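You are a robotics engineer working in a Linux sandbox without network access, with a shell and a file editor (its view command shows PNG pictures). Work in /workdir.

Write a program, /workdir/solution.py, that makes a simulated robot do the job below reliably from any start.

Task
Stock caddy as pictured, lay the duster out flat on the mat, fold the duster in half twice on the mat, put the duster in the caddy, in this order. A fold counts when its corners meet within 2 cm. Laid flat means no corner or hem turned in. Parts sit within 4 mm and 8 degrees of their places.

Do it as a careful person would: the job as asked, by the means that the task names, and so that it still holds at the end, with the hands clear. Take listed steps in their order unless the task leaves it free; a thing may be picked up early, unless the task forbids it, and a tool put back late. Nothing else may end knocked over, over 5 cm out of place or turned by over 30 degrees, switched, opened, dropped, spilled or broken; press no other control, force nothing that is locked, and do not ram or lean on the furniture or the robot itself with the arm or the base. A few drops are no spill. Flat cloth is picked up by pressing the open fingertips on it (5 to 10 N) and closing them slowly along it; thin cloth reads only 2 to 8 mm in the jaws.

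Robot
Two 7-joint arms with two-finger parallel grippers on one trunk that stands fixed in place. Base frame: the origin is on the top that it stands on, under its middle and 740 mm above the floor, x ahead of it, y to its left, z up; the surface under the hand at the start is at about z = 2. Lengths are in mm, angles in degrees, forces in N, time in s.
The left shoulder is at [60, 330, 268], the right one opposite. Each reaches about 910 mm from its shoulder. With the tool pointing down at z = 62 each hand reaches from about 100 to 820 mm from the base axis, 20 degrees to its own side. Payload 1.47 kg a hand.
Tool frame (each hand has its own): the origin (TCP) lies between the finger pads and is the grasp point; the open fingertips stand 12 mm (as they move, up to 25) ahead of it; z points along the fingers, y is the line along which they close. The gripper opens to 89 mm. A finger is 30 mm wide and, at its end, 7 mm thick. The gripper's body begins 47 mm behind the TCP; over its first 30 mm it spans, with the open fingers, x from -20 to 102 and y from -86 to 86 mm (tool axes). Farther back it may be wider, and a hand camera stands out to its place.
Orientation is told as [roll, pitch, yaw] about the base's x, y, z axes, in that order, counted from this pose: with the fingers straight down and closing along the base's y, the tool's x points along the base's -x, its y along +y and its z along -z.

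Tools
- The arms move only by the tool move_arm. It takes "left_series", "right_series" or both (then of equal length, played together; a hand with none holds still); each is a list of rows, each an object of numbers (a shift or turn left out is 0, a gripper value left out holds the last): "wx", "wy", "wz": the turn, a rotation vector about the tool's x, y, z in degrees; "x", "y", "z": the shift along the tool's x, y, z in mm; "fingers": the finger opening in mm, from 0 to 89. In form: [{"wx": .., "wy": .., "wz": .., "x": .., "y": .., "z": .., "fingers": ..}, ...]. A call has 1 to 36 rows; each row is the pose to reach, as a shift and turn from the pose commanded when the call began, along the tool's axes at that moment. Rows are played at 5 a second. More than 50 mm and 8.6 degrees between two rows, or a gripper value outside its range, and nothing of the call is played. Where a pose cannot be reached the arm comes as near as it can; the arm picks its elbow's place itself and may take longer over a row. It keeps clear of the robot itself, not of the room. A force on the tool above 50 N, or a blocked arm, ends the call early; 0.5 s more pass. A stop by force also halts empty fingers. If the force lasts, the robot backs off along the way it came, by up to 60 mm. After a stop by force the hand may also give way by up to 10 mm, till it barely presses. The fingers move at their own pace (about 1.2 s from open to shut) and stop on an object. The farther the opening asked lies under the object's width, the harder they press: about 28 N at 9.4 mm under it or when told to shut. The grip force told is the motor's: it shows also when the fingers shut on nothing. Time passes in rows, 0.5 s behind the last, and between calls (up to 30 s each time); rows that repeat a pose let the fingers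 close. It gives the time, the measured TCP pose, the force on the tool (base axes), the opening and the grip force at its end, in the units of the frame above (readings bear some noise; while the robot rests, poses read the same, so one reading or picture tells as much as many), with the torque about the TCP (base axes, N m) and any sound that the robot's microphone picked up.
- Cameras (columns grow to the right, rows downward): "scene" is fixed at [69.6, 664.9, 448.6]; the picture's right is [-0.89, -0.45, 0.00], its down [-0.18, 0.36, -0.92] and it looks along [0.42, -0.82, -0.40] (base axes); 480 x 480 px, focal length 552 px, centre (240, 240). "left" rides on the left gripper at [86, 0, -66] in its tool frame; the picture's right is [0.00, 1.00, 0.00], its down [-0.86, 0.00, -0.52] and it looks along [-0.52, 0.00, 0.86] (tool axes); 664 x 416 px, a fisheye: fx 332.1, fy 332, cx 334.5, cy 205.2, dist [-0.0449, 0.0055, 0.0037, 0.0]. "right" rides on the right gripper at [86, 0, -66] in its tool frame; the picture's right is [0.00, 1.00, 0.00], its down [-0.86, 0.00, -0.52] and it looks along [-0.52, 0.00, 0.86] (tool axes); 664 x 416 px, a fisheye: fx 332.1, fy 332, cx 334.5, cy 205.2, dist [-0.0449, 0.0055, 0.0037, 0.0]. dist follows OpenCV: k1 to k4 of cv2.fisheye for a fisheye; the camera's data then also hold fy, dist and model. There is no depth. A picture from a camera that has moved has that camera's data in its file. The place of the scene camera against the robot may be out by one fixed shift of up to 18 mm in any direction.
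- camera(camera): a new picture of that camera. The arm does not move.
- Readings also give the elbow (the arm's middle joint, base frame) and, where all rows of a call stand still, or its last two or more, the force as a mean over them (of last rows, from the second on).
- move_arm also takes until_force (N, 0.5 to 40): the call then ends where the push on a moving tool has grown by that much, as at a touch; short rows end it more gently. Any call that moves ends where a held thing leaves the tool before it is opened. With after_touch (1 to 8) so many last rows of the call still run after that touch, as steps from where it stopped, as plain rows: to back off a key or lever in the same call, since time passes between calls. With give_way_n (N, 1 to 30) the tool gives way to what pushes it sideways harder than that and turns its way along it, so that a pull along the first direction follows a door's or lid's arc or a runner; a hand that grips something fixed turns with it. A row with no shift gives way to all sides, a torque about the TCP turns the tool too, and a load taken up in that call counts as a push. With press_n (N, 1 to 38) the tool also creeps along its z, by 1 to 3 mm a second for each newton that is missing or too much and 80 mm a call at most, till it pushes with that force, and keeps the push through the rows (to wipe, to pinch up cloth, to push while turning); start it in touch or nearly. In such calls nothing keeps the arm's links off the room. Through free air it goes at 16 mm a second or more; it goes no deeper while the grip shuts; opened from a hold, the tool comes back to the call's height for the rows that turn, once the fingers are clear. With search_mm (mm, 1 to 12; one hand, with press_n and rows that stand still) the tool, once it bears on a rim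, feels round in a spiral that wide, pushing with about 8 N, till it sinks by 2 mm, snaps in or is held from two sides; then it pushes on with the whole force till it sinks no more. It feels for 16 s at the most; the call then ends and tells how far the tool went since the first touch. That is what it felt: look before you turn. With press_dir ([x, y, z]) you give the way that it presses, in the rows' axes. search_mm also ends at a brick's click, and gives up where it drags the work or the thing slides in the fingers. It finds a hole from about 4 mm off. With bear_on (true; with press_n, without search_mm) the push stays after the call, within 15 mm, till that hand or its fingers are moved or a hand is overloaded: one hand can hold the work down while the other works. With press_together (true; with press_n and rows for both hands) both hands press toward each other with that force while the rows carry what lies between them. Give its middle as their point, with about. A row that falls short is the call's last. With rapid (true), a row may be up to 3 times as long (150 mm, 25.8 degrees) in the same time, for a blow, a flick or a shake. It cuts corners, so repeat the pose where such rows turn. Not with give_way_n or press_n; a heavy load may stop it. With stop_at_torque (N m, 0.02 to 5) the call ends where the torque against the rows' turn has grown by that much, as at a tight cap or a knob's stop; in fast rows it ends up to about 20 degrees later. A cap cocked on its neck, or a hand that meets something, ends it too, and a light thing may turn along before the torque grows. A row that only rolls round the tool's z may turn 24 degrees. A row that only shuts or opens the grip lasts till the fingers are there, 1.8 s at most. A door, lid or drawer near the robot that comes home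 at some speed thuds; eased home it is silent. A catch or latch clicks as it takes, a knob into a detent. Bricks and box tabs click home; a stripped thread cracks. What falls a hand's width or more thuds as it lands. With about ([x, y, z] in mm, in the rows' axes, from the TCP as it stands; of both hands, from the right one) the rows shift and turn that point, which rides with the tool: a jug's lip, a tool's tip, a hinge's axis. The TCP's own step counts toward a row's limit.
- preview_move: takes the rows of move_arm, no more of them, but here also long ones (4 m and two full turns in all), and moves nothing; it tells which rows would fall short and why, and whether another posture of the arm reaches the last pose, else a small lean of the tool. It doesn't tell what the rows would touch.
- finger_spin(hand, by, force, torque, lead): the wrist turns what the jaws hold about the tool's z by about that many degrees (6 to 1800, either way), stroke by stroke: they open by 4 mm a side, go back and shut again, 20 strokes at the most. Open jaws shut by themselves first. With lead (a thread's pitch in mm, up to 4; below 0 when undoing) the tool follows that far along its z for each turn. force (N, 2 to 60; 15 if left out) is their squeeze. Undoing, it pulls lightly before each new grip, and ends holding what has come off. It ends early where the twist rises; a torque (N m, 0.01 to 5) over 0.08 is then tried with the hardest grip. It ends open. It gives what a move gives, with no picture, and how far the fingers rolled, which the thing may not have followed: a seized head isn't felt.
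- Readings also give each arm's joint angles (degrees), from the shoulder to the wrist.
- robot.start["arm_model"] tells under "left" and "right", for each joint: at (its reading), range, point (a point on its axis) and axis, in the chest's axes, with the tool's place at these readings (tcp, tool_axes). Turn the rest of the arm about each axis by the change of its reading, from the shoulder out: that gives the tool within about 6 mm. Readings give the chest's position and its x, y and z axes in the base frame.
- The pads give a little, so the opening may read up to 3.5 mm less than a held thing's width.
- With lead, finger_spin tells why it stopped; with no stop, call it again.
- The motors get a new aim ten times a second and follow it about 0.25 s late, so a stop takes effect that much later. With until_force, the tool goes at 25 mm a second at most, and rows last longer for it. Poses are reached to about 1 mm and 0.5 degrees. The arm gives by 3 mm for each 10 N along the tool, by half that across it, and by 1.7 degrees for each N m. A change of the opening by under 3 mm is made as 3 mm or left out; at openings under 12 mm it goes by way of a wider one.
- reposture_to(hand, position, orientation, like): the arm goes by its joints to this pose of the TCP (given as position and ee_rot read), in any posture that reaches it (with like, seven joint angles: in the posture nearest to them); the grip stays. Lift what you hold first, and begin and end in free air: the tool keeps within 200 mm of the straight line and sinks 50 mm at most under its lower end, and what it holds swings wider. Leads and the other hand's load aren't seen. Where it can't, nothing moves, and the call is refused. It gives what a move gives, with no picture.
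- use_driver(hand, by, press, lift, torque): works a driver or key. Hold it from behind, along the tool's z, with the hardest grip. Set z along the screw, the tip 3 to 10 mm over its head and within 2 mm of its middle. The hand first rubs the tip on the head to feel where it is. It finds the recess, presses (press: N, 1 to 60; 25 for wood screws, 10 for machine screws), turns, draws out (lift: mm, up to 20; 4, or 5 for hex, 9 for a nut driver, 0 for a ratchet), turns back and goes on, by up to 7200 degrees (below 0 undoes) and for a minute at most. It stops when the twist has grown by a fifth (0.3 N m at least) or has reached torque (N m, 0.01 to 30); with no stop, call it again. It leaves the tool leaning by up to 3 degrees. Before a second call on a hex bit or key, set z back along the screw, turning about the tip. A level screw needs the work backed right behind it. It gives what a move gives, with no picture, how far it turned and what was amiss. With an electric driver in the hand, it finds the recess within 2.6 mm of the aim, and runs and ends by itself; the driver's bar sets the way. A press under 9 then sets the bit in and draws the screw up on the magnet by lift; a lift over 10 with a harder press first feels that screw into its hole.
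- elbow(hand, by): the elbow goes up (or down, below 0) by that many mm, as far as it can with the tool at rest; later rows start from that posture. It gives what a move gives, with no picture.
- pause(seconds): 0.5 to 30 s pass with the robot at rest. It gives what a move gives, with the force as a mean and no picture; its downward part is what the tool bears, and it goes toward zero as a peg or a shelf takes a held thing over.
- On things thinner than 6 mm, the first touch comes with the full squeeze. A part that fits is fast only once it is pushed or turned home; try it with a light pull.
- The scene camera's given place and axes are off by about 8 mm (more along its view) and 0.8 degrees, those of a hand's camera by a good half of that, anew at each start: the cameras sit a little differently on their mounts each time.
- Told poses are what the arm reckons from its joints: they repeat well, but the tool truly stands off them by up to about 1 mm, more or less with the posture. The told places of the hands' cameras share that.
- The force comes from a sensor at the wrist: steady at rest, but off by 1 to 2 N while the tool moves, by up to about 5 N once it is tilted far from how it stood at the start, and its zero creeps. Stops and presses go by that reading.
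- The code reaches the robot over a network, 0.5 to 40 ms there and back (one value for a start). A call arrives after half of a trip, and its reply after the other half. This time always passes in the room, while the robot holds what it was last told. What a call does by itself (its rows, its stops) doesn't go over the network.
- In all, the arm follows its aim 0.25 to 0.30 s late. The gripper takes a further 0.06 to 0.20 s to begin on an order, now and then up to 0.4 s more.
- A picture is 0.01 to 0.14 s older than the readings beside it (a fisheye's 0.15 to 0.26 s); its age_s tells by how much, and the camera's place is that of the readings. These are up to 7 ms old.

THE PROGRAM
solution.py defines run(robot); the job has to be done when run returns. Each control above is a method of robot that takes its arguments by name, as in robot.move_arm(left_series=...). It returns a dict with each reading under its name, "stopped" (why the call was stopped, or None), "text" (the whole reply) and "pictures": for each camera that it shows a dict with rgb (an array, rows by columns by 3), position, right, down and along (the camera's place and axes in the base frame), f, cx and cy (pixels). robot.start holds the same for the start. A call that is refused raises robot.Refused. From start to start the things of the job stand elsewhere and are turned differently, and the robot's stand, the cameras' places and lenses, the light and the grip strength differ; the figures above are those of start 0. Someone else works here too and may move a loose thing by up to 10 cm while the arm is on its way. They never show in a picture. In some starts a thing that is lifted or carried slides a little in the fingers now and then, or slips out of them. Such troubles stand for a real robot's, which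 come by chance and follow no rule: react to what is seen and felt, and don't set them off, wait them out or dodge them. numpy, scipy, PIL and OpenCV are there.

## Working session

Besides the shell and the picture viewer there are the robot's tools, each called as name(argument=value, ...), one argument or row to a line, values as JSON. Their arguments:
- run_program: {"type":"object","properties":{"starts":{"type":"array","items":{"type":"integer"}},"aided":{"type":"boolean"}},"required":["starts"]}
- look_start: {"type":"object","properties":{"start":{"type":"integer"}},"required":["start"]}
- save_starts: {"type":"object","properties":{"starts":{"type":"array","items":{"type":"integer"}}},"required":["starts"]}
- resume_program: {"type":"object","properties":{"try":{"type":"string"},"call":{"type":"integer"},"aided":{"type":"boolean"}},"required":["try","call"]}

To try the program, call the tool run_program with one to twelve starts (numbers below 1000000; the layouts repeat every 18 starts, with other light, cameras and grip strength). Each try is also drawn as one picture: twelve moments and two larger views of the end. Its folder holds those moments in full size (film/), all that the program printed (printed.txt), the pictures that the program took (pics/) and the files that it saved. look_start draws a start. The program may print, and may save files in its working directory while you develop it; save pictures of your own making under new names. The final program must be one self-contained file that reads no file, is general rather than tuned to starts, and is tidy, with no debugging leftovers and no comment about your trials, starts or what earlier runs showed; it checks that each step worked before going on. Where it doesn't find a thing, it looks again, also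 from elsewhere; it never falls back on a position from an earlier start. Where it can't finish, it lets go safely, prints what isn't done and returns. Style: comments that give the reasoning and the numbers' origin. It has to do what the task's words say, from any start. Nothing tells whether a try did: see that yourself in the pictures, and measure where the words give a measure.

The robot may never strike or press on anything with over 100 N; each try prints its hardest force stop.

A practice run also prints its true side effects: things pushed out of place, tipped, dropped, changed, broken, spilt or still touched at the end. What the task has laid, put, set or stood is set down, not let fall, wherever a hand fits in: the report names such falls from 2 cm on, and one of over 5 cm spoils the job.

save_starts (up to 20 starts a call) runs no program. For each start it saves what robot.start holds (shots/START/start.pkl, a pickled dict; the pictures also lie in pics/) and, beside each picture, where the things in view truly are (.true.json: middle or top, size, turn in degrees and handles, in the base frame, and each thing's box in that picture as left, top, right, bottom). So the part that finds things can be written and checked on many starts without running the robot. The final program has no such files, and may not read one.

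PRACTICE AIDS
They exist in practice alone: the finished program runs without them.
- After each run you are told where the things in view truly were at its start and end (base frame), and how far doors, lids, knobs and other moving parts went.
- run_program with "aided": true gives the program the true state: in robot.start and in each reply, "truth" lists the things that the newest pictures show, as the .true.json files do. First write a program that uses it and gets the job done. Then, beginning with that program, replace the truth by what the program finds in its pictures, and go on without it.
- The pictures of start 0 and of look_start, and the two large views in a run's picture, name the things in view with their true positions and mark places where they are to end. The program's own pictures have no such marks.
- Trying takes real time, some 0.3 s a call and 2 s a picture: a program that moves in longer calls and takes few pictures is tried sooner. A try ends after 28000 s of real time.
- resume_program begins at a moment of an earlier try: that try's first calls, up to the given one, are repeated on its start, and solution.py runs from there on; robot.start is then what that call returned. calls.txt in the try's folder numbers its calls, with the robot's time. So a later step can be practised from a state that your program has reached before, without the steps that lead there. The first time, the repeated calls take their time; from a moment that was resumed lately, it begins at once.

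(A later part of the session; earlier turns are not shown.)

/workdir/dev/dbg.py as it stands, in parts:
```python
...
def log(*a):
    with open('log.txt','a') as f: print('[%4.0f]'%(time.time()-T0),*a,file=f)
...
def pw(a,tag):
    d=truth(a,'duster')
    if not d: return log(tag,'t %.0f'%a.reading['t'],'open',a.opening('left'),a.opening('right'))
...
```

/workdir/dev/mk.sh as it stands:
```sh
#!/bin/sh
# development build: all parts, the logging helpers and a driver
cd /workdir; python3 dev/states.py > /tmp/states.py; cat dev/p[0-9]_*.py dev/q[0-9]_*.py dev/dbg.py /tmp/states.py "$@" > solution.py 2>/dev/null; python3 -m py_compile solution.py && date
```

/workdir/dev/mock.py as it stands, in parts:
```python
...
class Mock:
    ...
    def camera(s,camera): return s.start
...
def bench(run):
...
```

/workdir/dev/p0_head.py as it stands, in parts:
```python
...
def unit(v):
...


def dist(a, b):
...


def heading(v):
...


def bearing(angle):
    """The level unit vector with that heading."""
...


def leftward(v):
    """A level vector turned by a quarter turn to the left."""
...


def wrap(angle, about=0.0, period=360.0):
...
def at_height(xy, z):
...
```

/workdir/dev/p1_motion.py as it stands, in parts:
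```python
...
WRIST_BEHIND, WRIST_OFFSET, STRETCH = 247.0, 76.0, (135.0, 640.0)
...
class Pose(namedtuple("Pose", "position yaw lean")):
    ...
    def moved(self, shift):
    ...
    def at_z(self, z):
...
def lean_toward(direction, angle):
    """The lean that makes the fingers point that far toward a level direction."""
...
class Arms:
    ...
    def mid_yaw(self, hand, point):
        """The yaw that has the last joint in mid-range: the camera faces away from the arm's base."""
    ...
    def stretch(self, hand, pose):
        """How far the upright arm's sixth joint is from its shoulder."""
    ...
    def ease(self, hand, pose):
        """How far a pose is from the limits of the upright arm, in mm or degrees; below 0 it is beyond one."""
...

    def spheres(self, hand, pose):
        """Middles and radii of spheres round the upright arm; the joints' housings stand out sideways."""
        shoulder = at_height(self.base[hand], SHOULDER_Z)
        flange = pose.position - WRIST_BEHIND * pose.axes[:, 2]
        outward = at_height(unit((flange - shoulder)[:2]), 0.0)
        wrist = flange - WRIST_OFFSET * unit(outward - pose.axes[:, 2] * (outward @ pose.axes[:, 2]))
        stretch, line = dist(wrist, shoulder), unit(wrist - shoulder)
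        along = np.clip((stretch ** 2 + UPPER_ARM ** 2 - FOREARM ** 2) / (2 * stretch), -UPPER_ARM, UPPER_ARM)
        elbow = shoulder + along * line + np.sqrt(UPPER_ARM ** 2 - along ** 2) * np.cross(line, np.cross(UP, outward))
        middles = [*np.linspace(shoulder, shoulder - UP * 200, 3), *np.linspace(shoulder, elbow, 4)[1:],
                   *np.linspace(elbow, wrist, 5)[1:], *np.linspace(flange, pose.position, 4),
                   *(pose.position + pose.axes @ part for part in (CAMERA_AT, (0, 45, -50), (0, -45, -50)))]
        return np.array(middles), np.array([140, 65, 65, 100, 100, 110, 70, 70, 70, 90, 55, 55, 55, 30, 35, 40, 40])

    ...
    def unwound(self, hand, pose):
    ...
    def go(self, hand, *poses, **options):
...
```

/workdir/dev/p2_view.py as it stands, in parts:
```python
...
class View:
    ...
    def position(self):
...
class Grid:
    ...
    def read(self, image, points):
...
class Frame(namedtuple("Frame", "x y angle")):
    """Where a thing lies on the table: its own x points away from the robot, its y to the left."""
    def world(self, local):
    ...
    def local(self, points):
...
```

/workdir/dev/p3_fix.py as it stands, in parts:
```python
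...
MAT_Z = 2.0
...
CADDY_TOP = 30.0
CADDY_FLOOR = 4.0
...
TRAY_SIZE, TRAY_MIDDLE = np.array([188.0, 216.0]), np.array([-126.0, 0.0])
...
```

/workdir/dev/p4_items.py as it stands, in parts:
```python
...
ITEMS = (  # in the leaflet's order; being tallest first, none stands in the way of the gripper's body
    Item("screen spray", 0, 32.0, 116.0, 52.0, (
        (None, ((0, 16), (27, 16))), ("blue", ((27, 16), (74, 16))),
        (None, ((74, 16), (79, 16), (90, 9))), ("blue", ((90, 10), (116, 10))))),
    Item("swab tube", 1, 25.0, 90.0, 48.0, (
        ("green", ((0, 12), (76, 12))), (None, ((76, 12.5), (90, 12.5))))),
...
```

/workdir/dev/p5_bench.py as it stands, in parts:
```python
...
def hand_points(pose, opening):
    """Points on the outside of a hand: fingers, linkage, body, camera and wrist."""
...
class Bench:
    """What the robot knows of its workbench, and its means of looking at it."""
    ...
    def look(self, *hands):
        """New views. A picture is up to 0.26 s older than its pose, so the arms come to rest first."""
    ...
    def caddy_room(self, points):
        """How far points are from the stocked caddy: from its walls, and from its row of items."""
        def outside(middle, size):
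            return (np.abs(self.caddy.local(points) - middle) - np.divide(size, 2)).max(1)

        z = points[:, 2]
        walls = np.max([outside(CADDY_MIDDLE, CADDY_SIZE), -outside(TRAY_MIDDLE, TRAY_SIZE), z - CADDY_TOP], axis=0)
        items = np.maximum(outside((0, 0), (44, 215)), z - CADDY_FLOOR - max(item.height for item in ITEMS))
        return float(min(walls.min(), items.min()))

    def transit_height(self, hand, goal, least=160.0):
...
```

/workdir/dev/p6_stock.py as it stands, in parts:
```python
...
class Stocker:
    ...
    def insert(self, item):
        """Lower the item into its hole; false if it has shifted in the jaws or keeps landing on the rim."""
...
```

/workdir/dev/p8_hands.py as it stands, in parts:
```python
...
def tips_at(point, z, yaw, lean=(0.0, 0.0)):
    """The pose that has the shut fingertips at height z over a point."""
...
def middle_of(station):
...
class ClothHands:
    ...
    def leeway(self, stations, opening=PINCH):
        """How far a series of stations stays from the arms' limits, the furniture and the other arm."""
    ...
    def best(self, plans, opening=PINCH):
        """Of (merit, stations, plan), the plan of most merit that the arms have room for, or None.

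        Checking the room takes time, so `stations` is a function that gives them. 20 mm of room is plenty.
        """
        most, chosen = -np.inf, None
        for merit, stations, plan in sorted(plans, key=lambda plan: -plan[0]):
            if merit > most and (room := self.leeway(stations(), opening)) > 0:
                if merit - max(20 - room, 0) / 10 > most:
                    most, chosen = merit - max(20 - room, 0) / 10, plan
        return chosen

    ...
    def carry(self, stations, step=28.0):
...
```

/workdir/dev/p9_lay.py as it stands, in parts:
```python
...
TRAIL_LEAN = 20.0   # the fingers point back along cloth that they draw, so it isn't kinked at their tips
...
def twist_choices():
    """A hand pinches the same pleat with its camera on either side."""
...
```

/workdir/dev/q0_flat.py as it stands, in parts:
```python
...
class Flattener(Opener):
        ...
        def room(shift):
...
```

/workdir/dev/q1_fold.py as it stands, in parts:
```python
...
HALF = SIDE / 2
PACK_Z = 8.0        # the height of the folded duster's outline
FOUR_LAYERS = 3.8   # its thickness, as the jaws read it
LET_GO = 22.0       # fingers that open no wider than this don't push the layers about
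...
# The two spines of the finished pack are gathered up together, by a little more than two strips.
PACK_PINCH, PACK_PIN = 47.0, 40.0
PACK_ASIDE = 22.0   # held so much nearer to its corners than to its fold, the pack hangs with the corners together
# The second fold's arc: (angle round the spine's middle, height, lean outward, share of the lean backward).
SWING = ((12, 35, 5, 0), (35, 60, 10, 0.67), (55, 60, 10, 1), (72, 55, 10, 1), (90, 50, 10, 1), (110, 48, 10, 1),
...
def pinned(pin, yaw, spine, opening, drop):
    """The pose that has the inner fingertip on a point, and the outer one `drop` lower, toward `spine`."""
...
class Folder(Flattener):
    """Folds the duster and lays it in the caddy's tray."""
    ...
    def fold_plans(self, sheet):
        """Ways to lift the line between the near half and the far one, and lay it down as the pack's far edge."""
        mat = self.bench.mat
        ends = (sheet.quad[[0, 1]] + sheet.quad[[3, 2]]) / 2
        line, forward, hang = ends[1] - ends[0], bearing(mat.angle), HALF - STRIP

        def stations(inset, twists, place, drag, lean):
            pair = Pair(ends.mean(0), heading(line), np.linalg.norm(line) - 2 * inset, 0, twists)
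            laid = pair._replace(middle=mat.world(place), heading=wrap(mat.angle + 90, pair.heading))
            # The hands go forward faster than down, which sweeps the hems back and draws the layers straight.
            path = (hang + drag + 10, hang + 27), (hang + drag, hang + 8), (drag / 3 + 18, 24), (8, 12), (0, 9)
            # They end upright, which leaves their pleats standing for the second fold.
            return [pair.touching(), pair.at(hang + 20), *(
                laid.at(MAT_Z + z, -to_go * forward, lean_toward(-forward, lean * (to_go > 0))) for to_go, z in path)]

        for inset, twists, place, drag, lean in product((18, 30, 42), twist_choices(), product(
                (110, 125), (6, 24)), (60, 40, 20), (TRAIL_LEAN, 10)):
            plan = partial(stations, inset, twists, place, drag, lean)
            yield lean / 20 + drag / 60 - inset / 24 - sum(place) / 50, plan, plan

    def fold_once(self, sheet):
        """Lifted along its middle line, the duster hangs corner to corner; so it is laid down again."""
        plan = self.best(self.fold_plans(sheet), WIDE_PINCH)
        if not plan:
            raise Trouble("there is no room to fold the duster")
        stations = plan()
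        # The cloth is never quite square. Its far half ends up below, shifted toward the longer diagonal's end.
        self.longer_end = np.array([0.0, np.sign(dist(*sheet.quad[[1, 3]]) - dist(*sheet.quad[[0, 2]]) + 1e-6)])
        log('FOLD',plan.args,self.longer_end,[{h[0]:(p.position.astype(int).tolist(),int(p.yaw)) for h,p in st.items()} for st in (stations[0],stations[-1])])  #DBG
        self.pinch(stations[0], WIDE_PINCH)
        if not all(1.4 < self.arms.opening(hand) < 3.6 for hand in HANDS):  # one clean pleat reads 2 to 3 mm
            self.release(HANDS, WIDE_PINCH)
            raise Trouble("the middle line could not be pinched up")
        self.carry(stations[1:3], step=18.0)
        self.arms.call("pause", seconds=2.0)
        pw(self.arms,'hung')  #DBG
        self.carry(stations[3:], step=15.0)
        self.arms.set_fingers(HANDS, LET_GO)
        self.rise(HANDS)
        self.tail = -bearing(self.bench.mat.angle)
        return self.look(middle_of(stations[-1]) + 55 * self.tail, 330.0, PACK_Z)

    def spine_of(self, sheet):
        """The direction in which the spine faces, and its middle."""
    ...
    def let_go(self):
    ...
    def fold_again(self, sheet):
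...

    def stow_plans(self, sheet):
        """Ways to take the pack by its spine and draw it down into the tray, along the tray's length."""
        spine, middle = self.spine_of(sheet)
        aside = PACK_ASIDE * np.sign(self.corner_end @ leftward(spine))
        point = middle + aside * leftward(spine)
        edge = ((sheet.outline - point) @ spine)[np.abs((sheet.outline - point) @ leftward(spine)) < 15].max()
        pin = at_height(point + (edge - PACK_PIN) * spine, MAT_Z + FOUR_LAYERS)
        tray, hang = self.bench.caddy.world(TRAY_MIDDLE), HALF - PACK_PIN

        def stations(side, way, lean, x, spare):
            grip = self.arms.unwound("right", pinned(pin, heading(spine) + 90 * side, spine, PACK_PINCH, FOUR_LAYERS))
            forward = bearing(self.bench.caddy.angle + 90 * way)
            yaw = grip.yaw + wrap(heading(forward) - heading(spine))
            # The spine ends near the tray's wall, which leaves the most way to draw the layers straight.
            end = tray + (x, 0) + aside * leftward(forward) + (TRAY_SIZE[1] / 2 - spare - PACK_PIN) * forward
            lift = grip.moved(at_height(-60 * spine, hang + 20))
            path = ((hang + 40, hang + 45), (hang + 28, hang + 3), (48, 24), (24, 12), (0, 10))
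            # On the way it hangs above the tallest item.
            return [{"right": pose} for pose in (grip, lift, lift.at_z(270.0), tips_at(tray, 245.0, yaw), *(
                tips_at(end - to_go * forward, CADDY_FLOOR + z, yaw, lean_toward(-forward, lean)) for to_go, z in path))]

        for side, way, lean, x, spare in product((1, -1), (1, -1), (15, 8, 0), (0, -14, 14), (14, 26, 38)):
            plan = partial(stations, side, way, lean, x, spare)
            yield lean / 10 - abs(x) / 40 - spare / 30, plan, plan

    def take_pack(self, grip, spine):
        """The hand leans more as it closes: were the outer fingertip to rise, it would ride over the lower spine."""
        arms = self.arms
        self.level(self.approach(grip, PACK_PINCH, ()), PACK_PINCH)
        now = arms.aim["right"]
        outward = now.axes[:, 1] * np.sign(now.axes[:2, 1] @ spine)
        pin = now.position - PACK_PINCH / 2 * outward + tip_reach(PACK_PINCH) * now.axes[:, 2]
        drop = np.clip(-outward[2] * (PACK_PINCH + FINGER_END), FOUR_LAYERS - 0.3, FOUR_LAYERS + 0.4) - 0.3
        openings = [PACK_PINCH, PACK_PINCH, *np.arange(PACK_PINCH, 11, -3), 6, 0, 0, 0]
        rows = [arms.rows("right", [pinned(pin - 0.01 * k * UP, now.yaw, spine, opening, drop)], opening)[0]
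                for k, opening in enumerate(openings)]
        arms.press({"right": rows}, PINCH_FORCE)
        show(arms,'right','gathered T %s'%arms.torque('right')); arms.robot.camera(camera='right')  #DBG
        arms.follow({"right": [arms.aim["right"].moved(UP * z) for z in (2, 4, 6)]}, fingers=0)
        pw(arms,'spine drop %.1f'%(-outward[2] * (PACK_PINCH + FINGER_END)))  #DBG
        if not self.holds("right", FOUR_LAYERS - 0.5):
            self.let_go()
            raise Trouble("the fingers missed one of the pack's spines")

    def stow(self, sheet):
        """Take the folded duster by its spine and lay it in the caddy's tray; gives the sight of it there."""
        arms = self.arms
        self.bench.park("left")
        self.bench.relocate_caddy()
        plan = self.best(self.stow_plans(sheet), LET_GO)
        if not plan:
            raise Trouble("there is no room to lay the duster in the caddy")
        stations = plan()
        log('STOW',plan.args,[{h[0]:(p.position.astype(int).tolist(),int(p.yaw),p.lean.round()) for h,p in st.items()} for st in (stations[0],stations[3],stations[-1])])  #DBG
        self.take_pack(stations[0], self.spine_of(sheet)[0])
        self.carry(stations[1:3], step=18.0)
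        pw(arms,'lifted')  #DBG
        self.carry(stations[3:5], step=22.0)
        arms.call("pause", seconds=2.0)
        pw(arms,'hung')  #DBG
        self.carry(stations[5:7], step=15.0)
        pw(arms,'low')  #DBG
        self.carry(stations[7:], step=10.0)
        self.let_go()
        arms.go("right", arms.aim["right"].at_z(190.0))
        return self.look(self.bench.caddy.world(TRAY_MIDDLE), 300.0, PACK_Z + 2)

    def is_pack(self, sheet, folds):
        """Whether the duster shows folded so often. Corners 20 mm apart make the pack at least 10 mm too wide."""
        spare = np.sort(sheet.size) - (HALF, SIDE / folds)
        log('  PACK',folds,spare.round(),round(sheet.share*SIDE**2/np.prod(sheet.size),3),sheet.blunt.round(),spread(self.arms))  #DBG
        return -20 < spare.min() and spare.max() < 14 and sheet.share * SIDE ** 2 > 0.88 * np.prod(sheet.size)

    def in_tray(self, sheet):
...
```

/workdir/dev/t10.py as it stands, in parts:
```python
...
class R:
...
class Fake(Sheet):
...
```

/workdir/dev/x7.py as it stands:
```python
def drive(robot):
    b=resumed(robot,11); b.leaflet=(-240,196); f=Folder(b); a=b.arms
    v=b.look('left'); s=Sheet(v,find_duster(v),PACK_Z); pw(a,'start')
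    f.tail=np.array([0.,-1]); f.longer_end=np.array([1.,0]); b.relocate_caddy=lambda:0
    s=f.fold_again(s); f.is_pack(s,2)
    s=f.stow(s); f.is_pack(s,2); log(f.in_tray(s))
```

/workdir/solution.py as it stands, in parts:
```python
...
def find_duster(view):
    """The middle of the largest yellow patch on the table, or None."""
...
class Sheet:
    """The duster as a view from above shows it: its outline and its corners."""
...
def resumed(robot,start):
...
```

View /workdir/v/a.png

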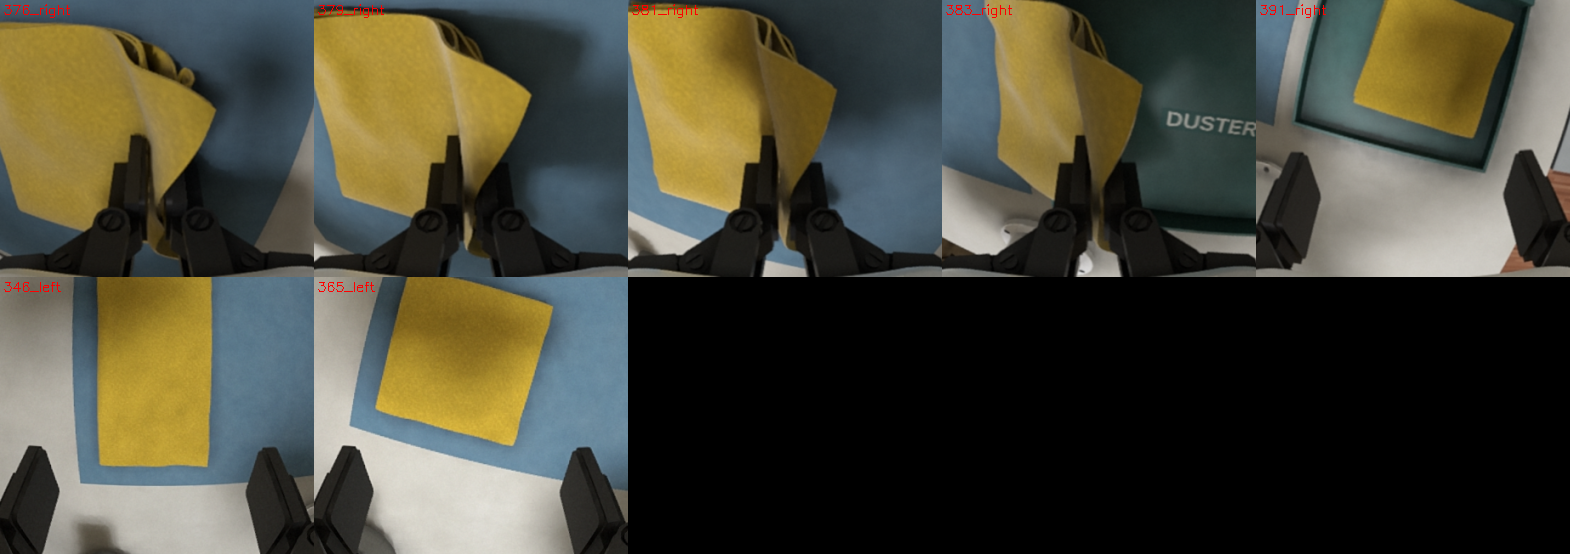

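```bash
cd /workdir; sed -n 1,60p dev/p4_items.py; sed -n 1,30p dev/p3_fix.py; cat dev/t21.py; cat dev/states.py; grep -n "caddy_room\|PACK_ASIDE\|corner_end" dev/p?_*.py dev/q?_*.py
```

```text
# ---------------------------------------------------------------------------------------------
# Finding the five items
# ---------------------------------------------------------------------------------------------

# Ranges of hue, saturation and value after white balance. The lower bounds of saturation lie
# about halfway between a colour and what it is seen against, so that patches keep their size.
COLOURS = {
    "blue": ((198, 226), (0.46, 1.0), (0.2, 9.0)),
    "green": ((85, 150), (0.2, 1.0), (0.15, 9.0)),
    "red": ((345, 375), (0.42, 1.0), (0.15, 9.0)),
    "tan": ((27, 47), (0.24, 0.52), (0.35, 9.0)),
    "purple": ((242, 295), (0.22, 1.0), (0.15, 9.0)),
    "black": ((0, 360), (0.0, 0.3), (0.0, 0.33)),
}

# Each item is a solid of revolution: its parts from the foot up as (colour, outline), an outline
# being (height, radius) pairs measured in side views. The first coloured part is looked for first.
# The fingertips go down to `grip`: above the caddy's top when the item is home, and under 70 mm
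# below the item's top, where the gripper's body begins.
Item = namedtuple("Item", "name hole width height grip parts")
ITEMS = (  # in the leaflet's order; being tallest first, none stands in the way of the gripper's body
    Item("screen spray", 0, 32.0, 116.0, 52.0, (
        (None, ((0, 16), (27, 16))), ("blue", ((27, 16), (74, 16))),
        (None, ((74, 16), (79, 16), (90, 9))), ("blue", ((90, 10), (116, 10))))),
    Item("swab tube", 1, 25.0, 90.0, 48.0, (
        ("green", ((0, 12), (76, 12))), (None, ((76, 12.5), (90, 12.5))))),
    Item("air blower", 2, 42.0, 108.0, 40.5, (
        ("red", ((0, 15), (5, 19), (13, 21), (38, 21), (52, 17), (65, 8))),
        ("black", ((65, 6.5), (73, 6.5))), ("black", ((73, 3.6), (108, 2))))),
    Item("keyboard brush", 3, 22.0, 96.0, 33.0, (
        ("black", ((0, 11), (56, 11))), (None, ((56, 10.5), (68, 9.5))),
        ("tan", ((68, 9), (86, 12), (96, 8))))),
    Item("putty pot", 4, 28.0, 60.0, 32.0, (
        ("purple", ((0, 14), (47, 14))), ("black", ((47, 14.5), (60, 14.5))))),
)

Sighting = namedtuple("Sighting", "foot axis score")


class ItemFit:
    """Compares an item's model, drawn as a view would show it, with the view's colours."""

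    ZOOM = 3  # the model is drawn finer than the picture, to be placed within a pixel

    def __init__(self, view, item):
        self.view, self.item = view, item
        self.colours = sorted({colour for colour, _ in item.parts if colour})
        self.masks = [cv2.GaussianBlur(view.colour(*COLOURS[c]).astype(np.float32), (0, 0), 0.7)
                      for c in self.colours]

    def outlines(self, foot, axis):
        """The parts' colours and outlines in the picture, the farthest part first."""
        across = unit(np.cross(axis, UP if abs(axis[2]) < 0.7 else [1.0, 0.0, 0.0]))
        ring = np.array([bearing(a) for a in range(0, 360, 15)]) @ [across, np.cross(axis, across)]
        eye = (self.view.position - foot) @ axis
        parts = sorted(self.item.parts, key=lambda part: -abs(np.mean(part[1], 0)[0] - eye))
        return [(colour, self.view.project(np.vstack([foot + z * axis + r * ring for z, r in outline])))
                for colour, outline in parts]

    def window(self, foot, axis, margin):
# ---------------------------------------------------------------------------------------------
# The mat, the caddy and the cameras' mounts
# ---------------------------------------------------------------------------------------------

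TABLE = Grid((-100, -900), (900, 700), 3.0)
MAT_SIZE = np.array([346.0, 356.0])
MAT_Z = 2.0
# The caddy, about the middle of its row of holes. Its dimensions were measured in pictures.
CADDY_TOP = 30.0
CADDY_FLOOR = 4.0
HOLE_Y = np.array([90.0, 46.0, -3.0, -50.5, -91.0])
HOLE_RADIUS = np.array([16.75, 12.75, 21.75, 11.75, 14.75])
CADDY_SIZE, CADDY_MIDDLE = np.array([256.0, 226.0]), np.array([-97.0, 0.0])
TRAY_SIZE, TRAY_MIDDLE = np.array([188.0, 216.0]), np.array([-126.0, 0.0])


def mat_mask(view):
    return view.colour((190, 230), sat=(0.22, 0.75), val=(0.2, 1.1))


def caddy_mask(view):
    return view.colour((150, 195), sat=(0.18, 1.0), val=(0.03, 0.7))


def find_mat(view):
    """The mat as the large blue patch of the right size, or None."""
    for patch in patches(TABLE.draw(view, mat_mask(view), MAT_Z) > 0.5, 0.6 * MAT_SIZE.prod() / TABLE.cell ** 2):
        patch = ndimage.binary_opening(patch, iterations=4)
        centre, size, angle = cv2.minAreaRect(TABLE.outline(patch).astype(np.float32))
        if np.abs(np.array(size) - MAT_SIZE.mean()).max() < 30:
import sys; sys.path.insert(0,'dev')
from t10 import *
for mat in ((347,-150),(347,-250),(297,-200),(297,-250),(247,-200)):
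    b=Bench(R(0)); b.leaflet=(-240,212); b.mat=Frame(*mat,0); b.caddy=Frame(mat[0]+67,mat[1]-325,0); f=Folder(b); print('MAT',mat)
    def T(name,plans,o):
        t=time.time(); pl=f.best(plans,o)
        print(' ',name,pl and (pl.args,D(pl()[0]),D(pl()[-1]),'room %.0f'%f.leeway(pl(),o)),'%.1fs'%(time.time()-t)); return pl
    pl=T('fold',f.fold_plans(Fake(f.place())),41.)
    if not pl: continue
    f.tail=np.array([-1.,0]); c=middle_of(pl()[-1])+(-52,0)
    for e in (1,-1):
        f.longer_end=np.array([0.,e]); pl=T('swing %d'%e,f.swing_plans(Fake(c,0,(137,274))),38.)
        f.corner_end=np.array([0.,-e]); T(' stow',f.stow_plans(Fake(c+(0,-68*e),0,(137,137))),22.)
import glob,pickle
S={0:({'left':[4.2,-1.46,1.71,-.18,.27,.17],'right':[7.41,3.21,3.9,-.55,-.43,.15]},(347,-150,0),(410,-484,0))}
for f in sorted(glob.glob('/workdir/runs/*/state.pkl')):
    st=int(f.split('start')[1].split('/')[0])
    if st==0: continue
    m,a,c=pickle.load(open(f,'rb'))
    S[st]=({h:[round(float(x),3) for x in v] for h,v in m.items()},tuple(round(float(x),2) for x in a),tuple(round(float(x),2) for x in c))
print('STATES =',S)
dev/p5_bench.py:68:    def caddy_room(self, points):
dev/p8_hands.py:70:                margins += [arms.ease(hand, pose), self.bench.room(points), self.bench.caddy_room(points),
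dev/q1_fold.py:15:PACK_ASIDE = 22.0   # held so much nearer to its corners than to its fold, the pack hangs with the corners together
dev/q1_fold.py:36:        self.corner_end = None  # after the second: toward the end at which the corners lie
dev/q1_fold.py:141:        self.corner_end = unit((middle_of(stations[-1]) - middle) @ leftward(spine) * leftward(spine))
dev/q1_fold.py:142:        return self.look(middle + HALF / 2 * (self.corner_end - spine), 260.0, PACK_Z)
dev/q1_fold.py:147:        aside = PACK_ASIDE * np.sign(self.corner_end @ leftward(spine))
```

```bash
cd /workdir; cp dev/q1_fold.py dev/old_q1_hang.py; python3 - <<'EOF'
import re
p='dev/q1_fold.py'; s=open(p).read()
s=s.replace('''PACK_PINCH, PACK_PIN = 47.0, 40.0
PACK_ASIDE = 22.0   # held so much nearer to its corners than to its fold, the pack hangs with the corners together
''','''PACK_PINCH, PACK_PIN = 47.0, 38.0
PACK_AXLE = 90.0    # led sideways over the mat, the pack turns about a point this far behind the fingers
OVER_RIM = ((-75, 20), (-25, 60), (45, 58), (100, 32), (145, 15))  # (way past the tray's rim, fingertips' height)
''')
s=s.replace('''        self.corner_end = None  # after the second: toward the end at which the corners lie
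''','')
s=s.replace('''        self.corner_end = unit((middle_of(stations[-1]) - middle) @ leftward(spine) * leftward(spine))
        return self.look(middle + HALF / 2 * (self.corner_end - spine), 260.0, PACK_Z)
''','''        return self.look((middle + middle_of(stations[-1]) - HALF * spine) / 2, 260.0, PACK_Z)
''')
a=s.index('    def stow_plans'); b=s.index('    def take_pack')
s=s[:a]+'''    def stow_plans(self, sheet):
        """Ways to take the pack by its spine and lead it like a trailer: round, over the rim and along the tray.

        It is never lifted off, since a hanging pack drapes and its corners come apart.
        """
        spine, middle = self.spine_of(sheet)
        edge = ((sheet.outline - middle) @ spine)[np.abs((sheet.outline - middle) @ leftward(spine)) < 15].max()
        pin, caddy, rim = middle + (edge - PACK_PIN) * spine, self.bench.caddy, TRAY_SIZE[1] / 2
        courses = np.linspace(heading(spine), wrap(caddy.angle - 90, heading(spine)), 10)

        def stations(side, steer, slant, lane, tilt):
            grip = pinned(at_height(pin, MAT_Z + FOUR_LAYERS), courses[0] + 90 * side, spine, PACK_PINCH, FOUR_LAYERS)
            way = [(pin + 10 * spine, courses[0])]
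            for before, course in zip(courses, courses[1:]):
                step = np.radians(abs(course - before)) * PACK_AXLE / np.sin(np.radians(steer))
                way.append((way[-1][0] + step * bearing((before + course) / 2 + np.sign(course - before) * steer), course))
            # It then slants into its lane, and ends with the spine 14 mm short of the far wall.
            x, y = caddy.local(way[-1][0]) - TRAY_MIDDLE
            for gone in np.linspace(0, y + rim - 14 - PACK_PIN, 2 + int(abs(y + rim) // 14))[1:]:
                shift = np.clip(lane - x, *(sense * gone * np.tan(np.radians(slant)) for sense in (-1, 1)))
                way.append((caddy.world(TRAY_MIDDLE + (x + shift, y - gone)), courses[-1]))
            poses = [grip := self.arms.unwound("right", grip)]
            for point, course in way:
                z = np.interp(rim - caddy.local(point)[1], *np.transpose(OVER_RIM))
                lean = lean_toward(-bearing(course), 15.0) + lean_toward(-leftward(bearing(course)), tilt * (z > 19))
                poses.append(self.arms.drawn_out("right", tips_at(point, z, grip.yaw + course - courses[0], lean)))
            return [{"right": pose} for pose in poses]

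        def checked(plan):
            """The stations, if the pack's side gets past the items and ends within the tray."""
            sides = np.array([station["right"].position[:2] + (HALF / 2 + 2) * bearing(caddy.angle) for station in plan()])
            fits = caddy.local(sides[-5])[0] - TRAY_MIDDLE[0] < TRAY_SIZE[0] / 2 - 5
            return plan() if fits and self.bench.caddy_room(at_height(sides, CADDY_TOP + 20)) > 0 else None

        for side, steer, slant, lane, tilt in product((1, -1), (60, 68, 78, 88), (25, 35, 45), (0, -10, 10), (0, 8)):
            plan = partial(stations, side, steer, slant, lane, tilt)
            yield -abs(steer - 66) / 15 - slant / 15 - abs(lane) / 30 - tilt / 8, partial(checked, plan), plan

'''+s[b:]
a=s.index("        log('STOW'"); b=s.index('    def is_pack')
s=s[:a]+'''        log('STOW',plan.args,[{h[0]:(p.position.astype(int).tolist(),int(p.yaw)) for h,p in st.items()} for st in (stations[0],stations[10],stations[-1])])  #DBG
        spine = self.spine_of(sheet)[0]
        self.take_pack(stations[0], spine)
        try:
            self.carry(stations[1:11], step=10.0)
            pw(arms,'turned'); arms.robot.camera(camera='right')  #DBG
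            self.carry(stations[11:], step=14.0)
        finally:  # should it slip out on the way, the pack has turned as far as the hand
            self.tail = -bearing(heading(spine) + arms.aim["right"].yaw - stations[0]["right"].yaw)
        self.let_go()
        arms.go("right", arms.aim["right"].at_z(190.0))
        return self.look(self.bench.caddy.world(TRAY_MIDDLE), 300.0, PACK_Z + 2)

'''+s[b:]
s=s.replace('plan = self.best(self.stow_plans(sheet), LET_GO)','plan = self.best(self.stow_plans(sheet), 0.0)')
s=s.replace('''        for inset, twists, place, drag, lean in product((18, 30, 42), twist_choices(), product(
                (110, 125), (6, 24)), (60, 40, 20), (TRAIL_LEAN, 10)):
            plan = partial(stations, inset, twists, place, drag, lean)
            yield lean / 20 + drag / 60 - inset / 24 - sum(place) / 50, plan, plan
''','''        # The nearer and the farther left the pack lies, the gentler is its way to the caddy.
        for inset, twists, x, drag, lean in product((18, 30, 42), twist_choices(), (65, 85, 105, 125), (60, 40, 20),
                                                    (TRAIL_LEAN, 10)):
            plan = partial(stations, inset, twists, (x, 24), drag, lean)
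            yield lean / 20 + drag / 40 - inset / 24 - x / 60, plan, plan
''')
s=s.replace('''np.sign(dist(*sheet.quad[[1, 3]]) - dist(*sheet.quad[[0, 2]]) + 1e-6)])''','''1.0 if dist(*sheet.quad[[1, 3]]) - dist(*sheet.quad[[0, 2]]) > 3 else -1.0])''')
open(p,'w').write(s)

p='dev/p1_motion.py'; s=open(p).read()
s=s.replace('''    def spheres(self''','''    def drawn_out(self, hand, pose):
        """The pose, moved away from the arm's base till the elbow can bend far enough for it."""
        outward = at_height(unit(pose.position[:2] - self.base[hand]), 0.0)
        while self.stretch(hand, pose) < STRETCH[0] + 4:
            pose = pose.moved(2 * outward)
        return pose

    def spheres(self''')
open(p,'w').write(s)

p='dev/p5_bench.py'; s=open(p).read()
s=s.replace('''        items = np.maximum(outside((0, 0), (44, 215)), z - CADDY_FLOOR - max(item.height for item in ITEMS))
        return float(min(walls.min(), items.min()))
''','''        # The row is 44 mm wide up to the spray's shoulder, and 26 mm above that.
        rows = [np.maximum(outside((0, 0), (width, 215)), z - CADDY_FLOOR - top) for width, top in ((44, 79), (26, 116))]
        return float(min(walls.min(), np.min(rows)))
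''')
open(p,'w').write(s)

p='dev/p8_hands.py'; s=open(p).read()
s=s.replace('''Checking the room takes time, so `stations` is a function that gives them. 20 mm of room is plenty.''','''Checking the room takes time, so `stations` is a function that gives them, if any. 20 mm of room is plenty.''')
s=s.replace('''            if merit > most and (room := self.leeway(stations(), opening)) > 0:''','''            if merit > most and (series := stations()) and (room := self.leeway(series, opening)) > 0:''')
open(p,'w').write(s)
EOF
sed -i "s/f.corner_end=np.array(\[0.,-e\]); T(' stow',f.stow_plans(Fake(c+(0,-68\*e),0,(137,137))),22.)/pl=T(' stow',f.stow_plans(Fake(c+(0,-68*e),0,(137,137))),0.); pl and print('     ',[tuple(s['right'].position[:2].astype(int).tolist()) for s in pl()[10::3]])/" dev/t21.py; sh dev/mk.sh dev/x7.py; python3 dev/t21.py
```

```text
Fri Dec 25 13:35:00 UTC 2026
MAT (347, -150)
  fold ((18, {'left': 180.0, 'right': 180.0}, (65, 24), 60, 20.0), {'l': (353, -25, 28, 270, 0), 'r': (353, -263, 28, 270, 0)}, {'l': (412, -7, 36, 270, 0), 'r': (412, -245, 36, 270, 0)}, 'room 11') 0.6s
  swing 1 ((1, 1, 15), {'r': (419, -9, 27, -270, 1)}, {'r': (428, -246, 37, -90, 19)}, 'room 33') 0.0s
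   stow ((-1, 88, 25, -10, 0), {'r': (415, -194, 26, -90, 4)}, {'r': (278, -537, 39, -180, 14)}, 'room 4') 2.2s
      [(313, -293), (298, -326), (282, -360), (278, -393), (278, -426), (278, -459), (278, -493), (278, -526)]
  swing -1 ((-1, -1, 15), {'r': (419, -243, 27, -90, 1)}, {'r': (428, -5, 37, -270, 19)}, 'room 33') 0.1s
   stow ((-1, 68, 25, -10, 0), {'r': (415, -57, 26, -90, 4)}, {'r': (278, -537, 39, -180, 14)}, 'room 8') 1.5s
      [(346, -190), (330, -226), (313, -262), (296, -298), (279, -334), (278, -370), (278, -406), (278, -441), (278, -477), (278, -513)]
MAT (347, -250)
  fold ((18, {'left': 0.0, 'right': 0.0}, (65, 24), 60, 20.0), {'l': (353, -125, 28, 90, 0), 'r': (353, -363, 28, 90, 0)}, {'l': (412, -107, 36, 90, 0), 'r': (412, -345, 36, 90, 0)}, 'room 10') 1.0s
  swing 1 ((1, 1, 15), {'r': (419, -109, 27, -270, 1)}, {'r': (428, -346, 37, -90, 19)}, 'room 43') 0.0s
   stow ((1, 68, 35, 0, 0), {'r': (415, -294, 26, -270, 4)}, {'r': (288, -637, 39, -360, 14)}, 'room 1') 2.0s
      [(346, -426), (323, -460), (300, -493), (288, -526), (288, -559), (288, -593), (288, -626)]
  swing -1 ((-1, -1, 15), {'r': (419, -343, 27, -89, 1)}, {'r': (428, -105, 37, -270, 19)}, 'room 43') 0.0s
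   stow ((-1, 68, 25, -10, 0), {'r': (415, -158, 26, -90, 4)}, {'r': (278, -637, 39, -180, 14)}, 'room 8') 1.5s
      [(346, -290), (330, -326), (313, -362), (296, -398), (279, -434), (278, -470), (278, -506), (278, -541), (278, -577), (278, -613)]
MAT (297, -200)
  fold ((30, {'left': 0.0, 'right': 0.0}, (105, 24), 60, 20.0), {'l': (306, -83, 28, 90, 0), 'r': (306, -297, 28, 90, 0)}, {'l': (402, -69, 36, 90, 0), 'r': (402, -283, 36, 90, 0)}, 'room 18') 1.0s
  swing 1 ((1, 1, 15), {'r': (409, -59, 27, -270, 1)}, {'r': (418, -296, 37, -90, 19)}, 'room 25') 0.0s
   stow None 1.5s
  swing -1 ((-1, -1, 15), {'r': (409, -293, 27, -90, 1)}, {'r': (418, -55, 37, -270, 19)}, 'room 25') 0.1s
   stow ((-1, 68, 35, -10, 0), {'r': (405, -108, 26, -90, 4)}, {'r': (228, -587, 39, -180, 14)}, 'room 6') 3.4s
      [(336, -240), (311, -276), (286, -312), (261, -348), (236, -384), (228, -420), (228, -456), (228, -491), (228, -527), (228, -563)]
MAT (297, -250)
  fold ((18, {'left': 0.0, 'right': 0.0}, (125, 24), 60, 20.0), {'l': (303, -125, 28, 90, 0), 'r': (303, -363, 28, 90, 0)}, {'l': (422, -107, 36, 90, 0), 'r': (422, -345, 36, 90, 0)}, 'room 14') 0.9s
  swing 1 ((1, 1, 15), {'r': (429, -109, 27, -270, 1)}, {'r': (438, -346, 37, -90, 19)}, 'room 7') 0.1s
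   stow None 1.1s
  swing -1 ((-1, -1, 15), {'r': (429, -343, 27, -90, 1)}, {'r': (438, -105, 37, -270, 19)}, 'room 7') 0.1s
   stow ((-1, 68, 45, -10, 0), {'r': (425, -158, 26, -90, 4)}, {'r': (228, -637, 39, -180, 14)}, 'room 8') 3.0s
      [(356, -290), (320, -326), (285, -362), (249, -398), (228, -434), (228, -470), (228, -506), (228, -541), (228, -577), (228, -613)]
MAT (247, -200)
  fold ((18, {'left': 0.0, 'right': 0.0}, (125, 24), 40, 20.0), {'l': (271, -57, 28, 90, 0), 'r': (271, -295, 28, 90, 0)}, {'l': (372, -57, 36, 90, 0), 'r': (372, -295, 36, 90, 0)}, 'room 3') 1.7s
  swing 1 ((1, 1, 15), {'r': (379, -59, 27, -270, 1)}, {'r': (388, -296, 37, -90, 19)}, 'room 7') 0.1s
   stow None 1.2s
  swing -1 ((-1, -1, 15), {'r': (379, -293, 27, -90, 1)}, {'r': (388, -55, 37, -270, 19)}, 'room 7') 0.1s
   stow ((-1, 68, 35, -10, 0), {'r': (375, -108, 26, -90, 4)}, {'r': (178, -587, 39, -180, 14)}, 'room 1') 3.7s
      [(306, -240), (281, -276), (270, -311), (257, -351), (227, -392), (189, -426), (178, -456), (178, -491), (178, -527), (178, -563)]
```

```bash
cd /workdir; cat > dev/t22.py <<'EOF'
import sys; sys.path.insert(0,'dev')
from t10 import *
for mat,X in (((347,-150),65),((297,-200),105),((297,-250),125),((247,-200),125)):
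    b=Bench(R(0)); b.leaflet=(-240,212); b.mat=Frame(*mat,0); b.caddy=Frame(mat[0]+67,mat[1]-325,0); f=Folder(b); print('MAT',mat); a=b.arms
    f.tail=np.array([-1.,0]); c=np.array(mat)+(X-52,24-68)
    res=[]
    for m,ch,pl in f.stow_plans(Fake(c,0,(137,137))):
        if pl.args[1]<78 or pl.args[2]<35: continue
        st=pl(); P=[s['right'] for s in st]
        sides=np.array([p.position[:2]+(70.5,0) for p in P]); w=a.unwound('right',P[0]).yaw-P[0].yaw
        r=[b.caddy_room(at_height(sides,50)),min(a.ease('right',p) for p in P),min(b.room(hand_points(p,0)) for p in P),min(b.caddy_room(hand_points(p,0)) for p in P),min(165-abs(p.yaw+w-a.mid_yaw('right',p.position)) for p in P)]
        res.append((min(r),pl.args,np.round(r)))
    for r in sorted(res,key=lambda r:-r[0])[:4]: print('  ',r[1:])
EOF
python3 dev/t22.py
```

```text
MAT (347, -150)
   ((-1, 88, 35, -10, 0), array([20., 30., 76.,  8., 96.]))
   ((-1, 88, 45, -10, 0), array([20., 22., 75.,  8., 96.]))
   ((-1, 88, 35, 0, 0), array([20., 31., 85., -0., 96.]))
   ((-1, 88, 45, 0, 0), array([20., 28., 84., -0., 96.]))
MAT (297, -200)
   ((-1, 88, 35, 0, 0), array([15., 40., 55., -2., 89.]))
   ((-1, 88, 35, -10, 0), array([15., 40., 54., -2., 89.]))
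   ((-1, 88, 35, 10, 0), array([15., 40., 55., -5., 89.]))
   ((-1, 88, 45, 0, 0), array([20., 27., 44., -5., 89.]))
MAT (297, -250)
   ((1, 88, 45, 0, 0), array([14., 11., 41., -3., -1.]))
   ((1, 88, 45, -10, 0), array([14., 11., 41., -3., -1.]))
   ((1, 88, 45, 10, 0), array([14., 11., 41., -3., -1.]))
   ((-1, 88, 45, 0, 0), array([14., 73., 37., -3., 81.]))
MAT (247, -200)
   ((-1, 88, 45, 0, 0), array([14.,  5., 10., -3., 90.]))
   ((-1, 88, 45, -10, 0), array([14.,  5.,  8., -3., 90.]))
   ((-1, 88, 45, 10, 0), array([14.,  5., 12., -5., 90.]))
   ((-1, 78, 45, 0, 0), array([ 0., 27., 27., -6., 90.]))
```

```bash
cd /workdir; sed -i 's/^OVER_RIM = .*/OVER_RIM = ((-95, 20), (-45, 62), (55, 62), (105, 33), (145, 15))  # (way past the tray'"'"'s rim, fingertips'"'"' height)/' dev/q1_fold.py; sh dev/mk.sh dev/x7.py; python3 dev/t22.py | cut -c1-80 | head -20; python3 dev/t21.py | grep -A1 "MAT\|stow" | grep -v "fold\|swing\|--" | cut -c1-150
cat > dev/x9.py <<'EOF'
def drive(robot):
    b=resumed(robot,11); b.leaflet=(-240,196); f=Folder(b); a=b.arms
    v=b.look('left'); s=Sheet(v,find_duster(v),PACK_Z); pw(a,'start')
    f.tail=np.array([0.,-1]); f.longer_end=np.array([1.,0]); b.relocate_caddy=lambda:0
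    s=f.fold_again(s); f.is_pack(s,2)
    def best(plans,o):
        pl=[p for m,c,p in plans if p.args[1:]==(88,35,-10,0)]; L=[f.leeway(p(),0.) for p in pl]; log('leeways',L); return pl[int(np.argmax(L))]
    f.best=best; c0=f.carry
    def carry(st,step):
        if len(st)==19: c0(st[:10],step); pw(a,'quarter'); a.robot.camera(camera='right'); c0(st[10:],step)
        else: c0(st,step)
    f.carry=carry
    s=f.stow(s); f.is_pack(s,2); log(f.in_tray(s))
EOF
sh dev/mk.sh dev/x9.py; sed -i 's/wrap(caddy.angle - 90, heading(spine)), 10)/wrap(caddy.angle - 90, heading(spine)+90), 19)/; s/stations\[1:11\]/stations[1:20]/; s/stations\[11:\]/stations[20:]/' solution.py; cat > /tmp/t.py <<'EOF'
import sys; sys.path.insert(0,'dev')
from t10 import *
b=Bench(R(0)); b.leaflet=(-240,212); b.mat=Frame(347,-150,0); b.caddy=Frame(414,-475,0); f=Folder(b); f.tail=np.array([0.,-1])
for m,c,p in f.stow_plans(Fake(np.array([270.,-71]),0,(137,137))):
    if p.args[1:]==(88,35,-10,0): print(p.args,f.leeway(p(),0.),len(p()),[(*s['right'].position.astype(int).tolist(),int(s['right'].yaw)) for s in p()[::4]])
EOF
python3 /tmp/t.py; head -8 dev/t10.py
```

```text
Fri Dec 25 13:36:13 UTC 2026
MAT (347, -150)
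   ((-1, 88, 35, -10, 0), array([20., 32., 76.,  8., 96.]))
   ((-1, 88, 45, -10, 0), array([20., 27., 75.,  8., 96.]))
   ((-1, 78, 35, -10, 0), array([20., 46., 78.,  5., 96.]))
   ((-1, 78, 45, -10, 0), array([20., 39., 76.,  5., 96.]))
MAT (297, -200)
   ((-1, 88, 35, -10, 0), array([15., 42., 54.,  4., 89.]))
   ((-1, 88, 45, -10, 0), array([20., 28., 39.,  4., 89.]))
   ((-1, 88, 35, 0, 0), array([15., 42., 55., -0., 89.]))
   ((-1, 88, 45, 0, 0), array([20., 28., 44., -0., 89.]))
MAT (297, -250)
   ((-1, 88, 35, -10, 0), array([ 2., 80., 37.,  1., 81.]))
   ((-1, 88, 45, -10, 0), array([14., 73., 37.,  1., 81.]))
   ((-1, 78, 45, -10, 0), array([ 0., 80., 27.,  0., 81.]))
   ((1, 78, 45, 0, 0), array([ 0., 12., 36.,  0.,  1.]))
MAT (247, -200)
   ((-1, 88, 35, -10, 0), array([ 2., 18., 29.,  1., 90.]))
   ((-1, 88, 45, -10, 0), array([14.,  7.,  8.,  1., 90.]))
   ((-1, 78, 45, -10, 0), array([ 0., 28., 27.,  0., 90.]))
   ((-1, 78, 45, 0, 0), array([ 0., 28., 27., -0., 90.]))
MAT (347, -150)
   stow ((-1, 78, 25, -10, 0), {'r': (415, -194, 26, -90, 4)}, {'r': (278, -537, 39, -180, 14)}, 'room 5') 1.9s
      [(329, -309), (313, -343), (297, -378), (281, -412), (278, -446), (278, -480), (278, -514)]
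   stow ((-1, 68, 25, -10, 0), {'r': (415, -57, 26, -90, 4)}, {'r': (278, -537, 39, -180, 14)}, 'room 8') 1.6s
      [(346, -190), (330, -226), (313, -262), (296, -298), (279, -334), (278, -370), (278, -406), (278, -441), (278, -477), (278, -513)]
MAT (347, -250)
   stow ((1, 68, 35, 0, 0), {'r': (415, -294, 26, -270, 4)}, {'r': (288, -637, 39, -360, 14)}, 'room 4') 1.7s
      [(346, -426), (323, -460), (300, -493), (288, -526), (288, -559), (288, -593), (288, -626)]
   stow ((-1, 68, 25, -10, 0), {'r': (415, -158, 26, -90, 4)}, {'r': (278, -637, 39, -180, 14)}, 'room 8') 1.7s
      [(346, -290), (330, -326), (313, -362), (296, -398), (279, -434), (278, -470), (278, -506), (278, -541), (278, -577), (278, -613)]
MAT (297, -200)
   stow ((-1, 88, 25, -10, 0), {'r': (405, -244, 26, -90, 4)}, {'r': (228, -587, 39, -180, 14)}, 'room 4') 1.4s
      [(303, -343), (288, -376), (272, -410), (257, -443), (241, -476), (228, -509), (228, -543), (228, -576)]
   stow ((-1, 68, 25, -10, 0), {'r': (405, -108, 26, -90, 4)}, {'r': (228, -587, 39, -180, 14)}, 'room 5') 2.0s
      [(336, -240), (320, -276), (303, -312), (286, -348), (269, -384), (253, -420), (236, -456), (228, -491), (228, -527), (228, -563)]
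MAT (297, -250)
   stow ((1, 78, 45, 0, 0), {'r': (425, -294, 26, -270, 4)}, {'r': (238, -637, 39, -360, 14)}, 'room 0') 1.4s
      [(339, -409), (305, -443), (271, -478), (238, -512), (238, -546), (238, -580), (238, -614)]
   stow ((-1, 68, 35, -10, 0), {'r': (425, -158, 26, -90, 4)}, {'r': (228, -637, 39, -180, 14)}, 'room 5') 2.8s
      [(356, -290), (331, -326), (306, -362), (281, -398), (256, -434), (231, -470), (228, -506), (228, -541), (228, -577), (228, -613)]
MAT (247, -200)
   stow ((-1, 88, 35, -10, 0), {'r': (375, -244, 26, -90, 4)}, {'r': (178, -587, 39, -180, 14)}, 'room 1') 1.2s
      [(273, -343), (250, -376), (226, -410), (203, -443), (180, -476), (178, -509), (178, -543), (178, -576)]
   stow ((-1, 68, 35, -10, 0), {'r': (375, -108, 26, -90, 4)}, {'r': (178, -587, 39, -180, 14)}, 'room 3') 3.6s
      [(306, -240), (281, -276), (270, -311), (255, -351), (221, -389), (187, -424), (178, -456), (178, -491), (178, -527), (178, -563)]
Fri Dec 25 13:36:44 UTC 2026
(1, 88, 35, -10, 0) -1.214000385720965 38 [(270, -15, 26, -180), (355, -69, 44, -240), (337, -193, 44, -320), (278, -241, 44, -360), (278, -288, 52, -360), (278, -336, 86, -360), (278, -383, 86, -360), (278, -430, 84, -360), (278, -478, 57, -360), (278, -525, 39, -360)]
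(-1, 88, 35, -10, 0) 7.76373709054451 38 [(270, -15, 26, 0), (355, -69, 44, -60), (337, -193, 44, -140), (278, -241, 44, -180), (278, -288, 52, -180), (278, -336, 86, -180), (278, -383, 86, -180), (278, -430, 84, -180), (278, -478, 57, -180), (278, -525, 39, -180)]
# feasibility of all cloth plans for each place of the mat
import sys; sys.path.insert(0,'dev')
from t5 import *
import time
class R:
    def __init__(s,st): s.start=pickle.load(open(f'shots/{st}/start.pkl','rb'))
class Fake(Sheet):
    def __init__(s,c,ang=0,size=(274,274)):
```

resume_program(
  try="062_start11",
  call=297,
  aided=true,
)

```text
start 11: the program ran to its end; ended at 663 s after 33 calls; force stops 0; side effects: duster is still touched; picture: runs/084_start11/film.png
truly, at the start (base frame, mm): screen spray middle [361.0, 156.0, 58.0], turned 170.0 degrees; swab tube middle [501.0, 218.0, 45.0], turned -132.0 degrees; air blower middle [475.0, 103.0, 54.0], turned -172.0 degrees; keyboard brush middle [462.0, 329.0, 48.0], turned 70.0 degrees; putty pot middle [610.0, 136.0, 30.0], turned -42.0 degrees; duster middle [212.0, 166.0, 19.0], its own corners [[318.0, 201.0, 17.0], [274.0, 137.0, 19.0], [102.0, 106.0, 1.0], [194.0, 235.0, 1.0]], 24% lying open; mat top [347.0, -150.0, 2.0], turned -90.0 degrees; caddy top [288.0, -475.0, 4.0], turned -90.0 degrees; leaflet middle [637.0, -175.0, 133.0], turned -89.0 degrees; red t-shirt middle [348.0, 587.0, 30.0], its own corners (two of the hem, then the upper outer ends) [[313.0, 598.0, 2.0], [323.0, 656.0, 2.0], [304.0, 619.0, 23.0], [383.0, 587.0, 2.0]], the middle of its top edge [381.0, 651.0, 2.0], 21% lying open
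truly, at the end (base frame, mm): screen spray middle [415.0, -386.0, 62.0], turned 140.0 degrees; swab tube middle [415.0, -428.0, 49.0], turned -161.0 degrees; air blower middle [414.0, -478.0, 58.0], turned 158.0 degrees; keyboard brush middle [415.0, -526.0, 52.0], turned 41.0 degrees; putty pot middle [414.0, -568.0, 34.0], turned -95.0 degrees; duster middle [214.0, -89.0, 14.0], its own corners [[269.0, -156.0, 2.0], [273.0, -140.0, 2.0], [275.0, -159.0, 5.0], [269.0, -156.0, 6.0]], 22% lying open; mat top [347.0, -150.0, 2.0], turned -90.0 degrees; caddy top [288.0, -475.0, 4.0], turned -90.0 degrees; caddy middle [317.0, -475.0, 15.0], turned -90.0 degrees
```

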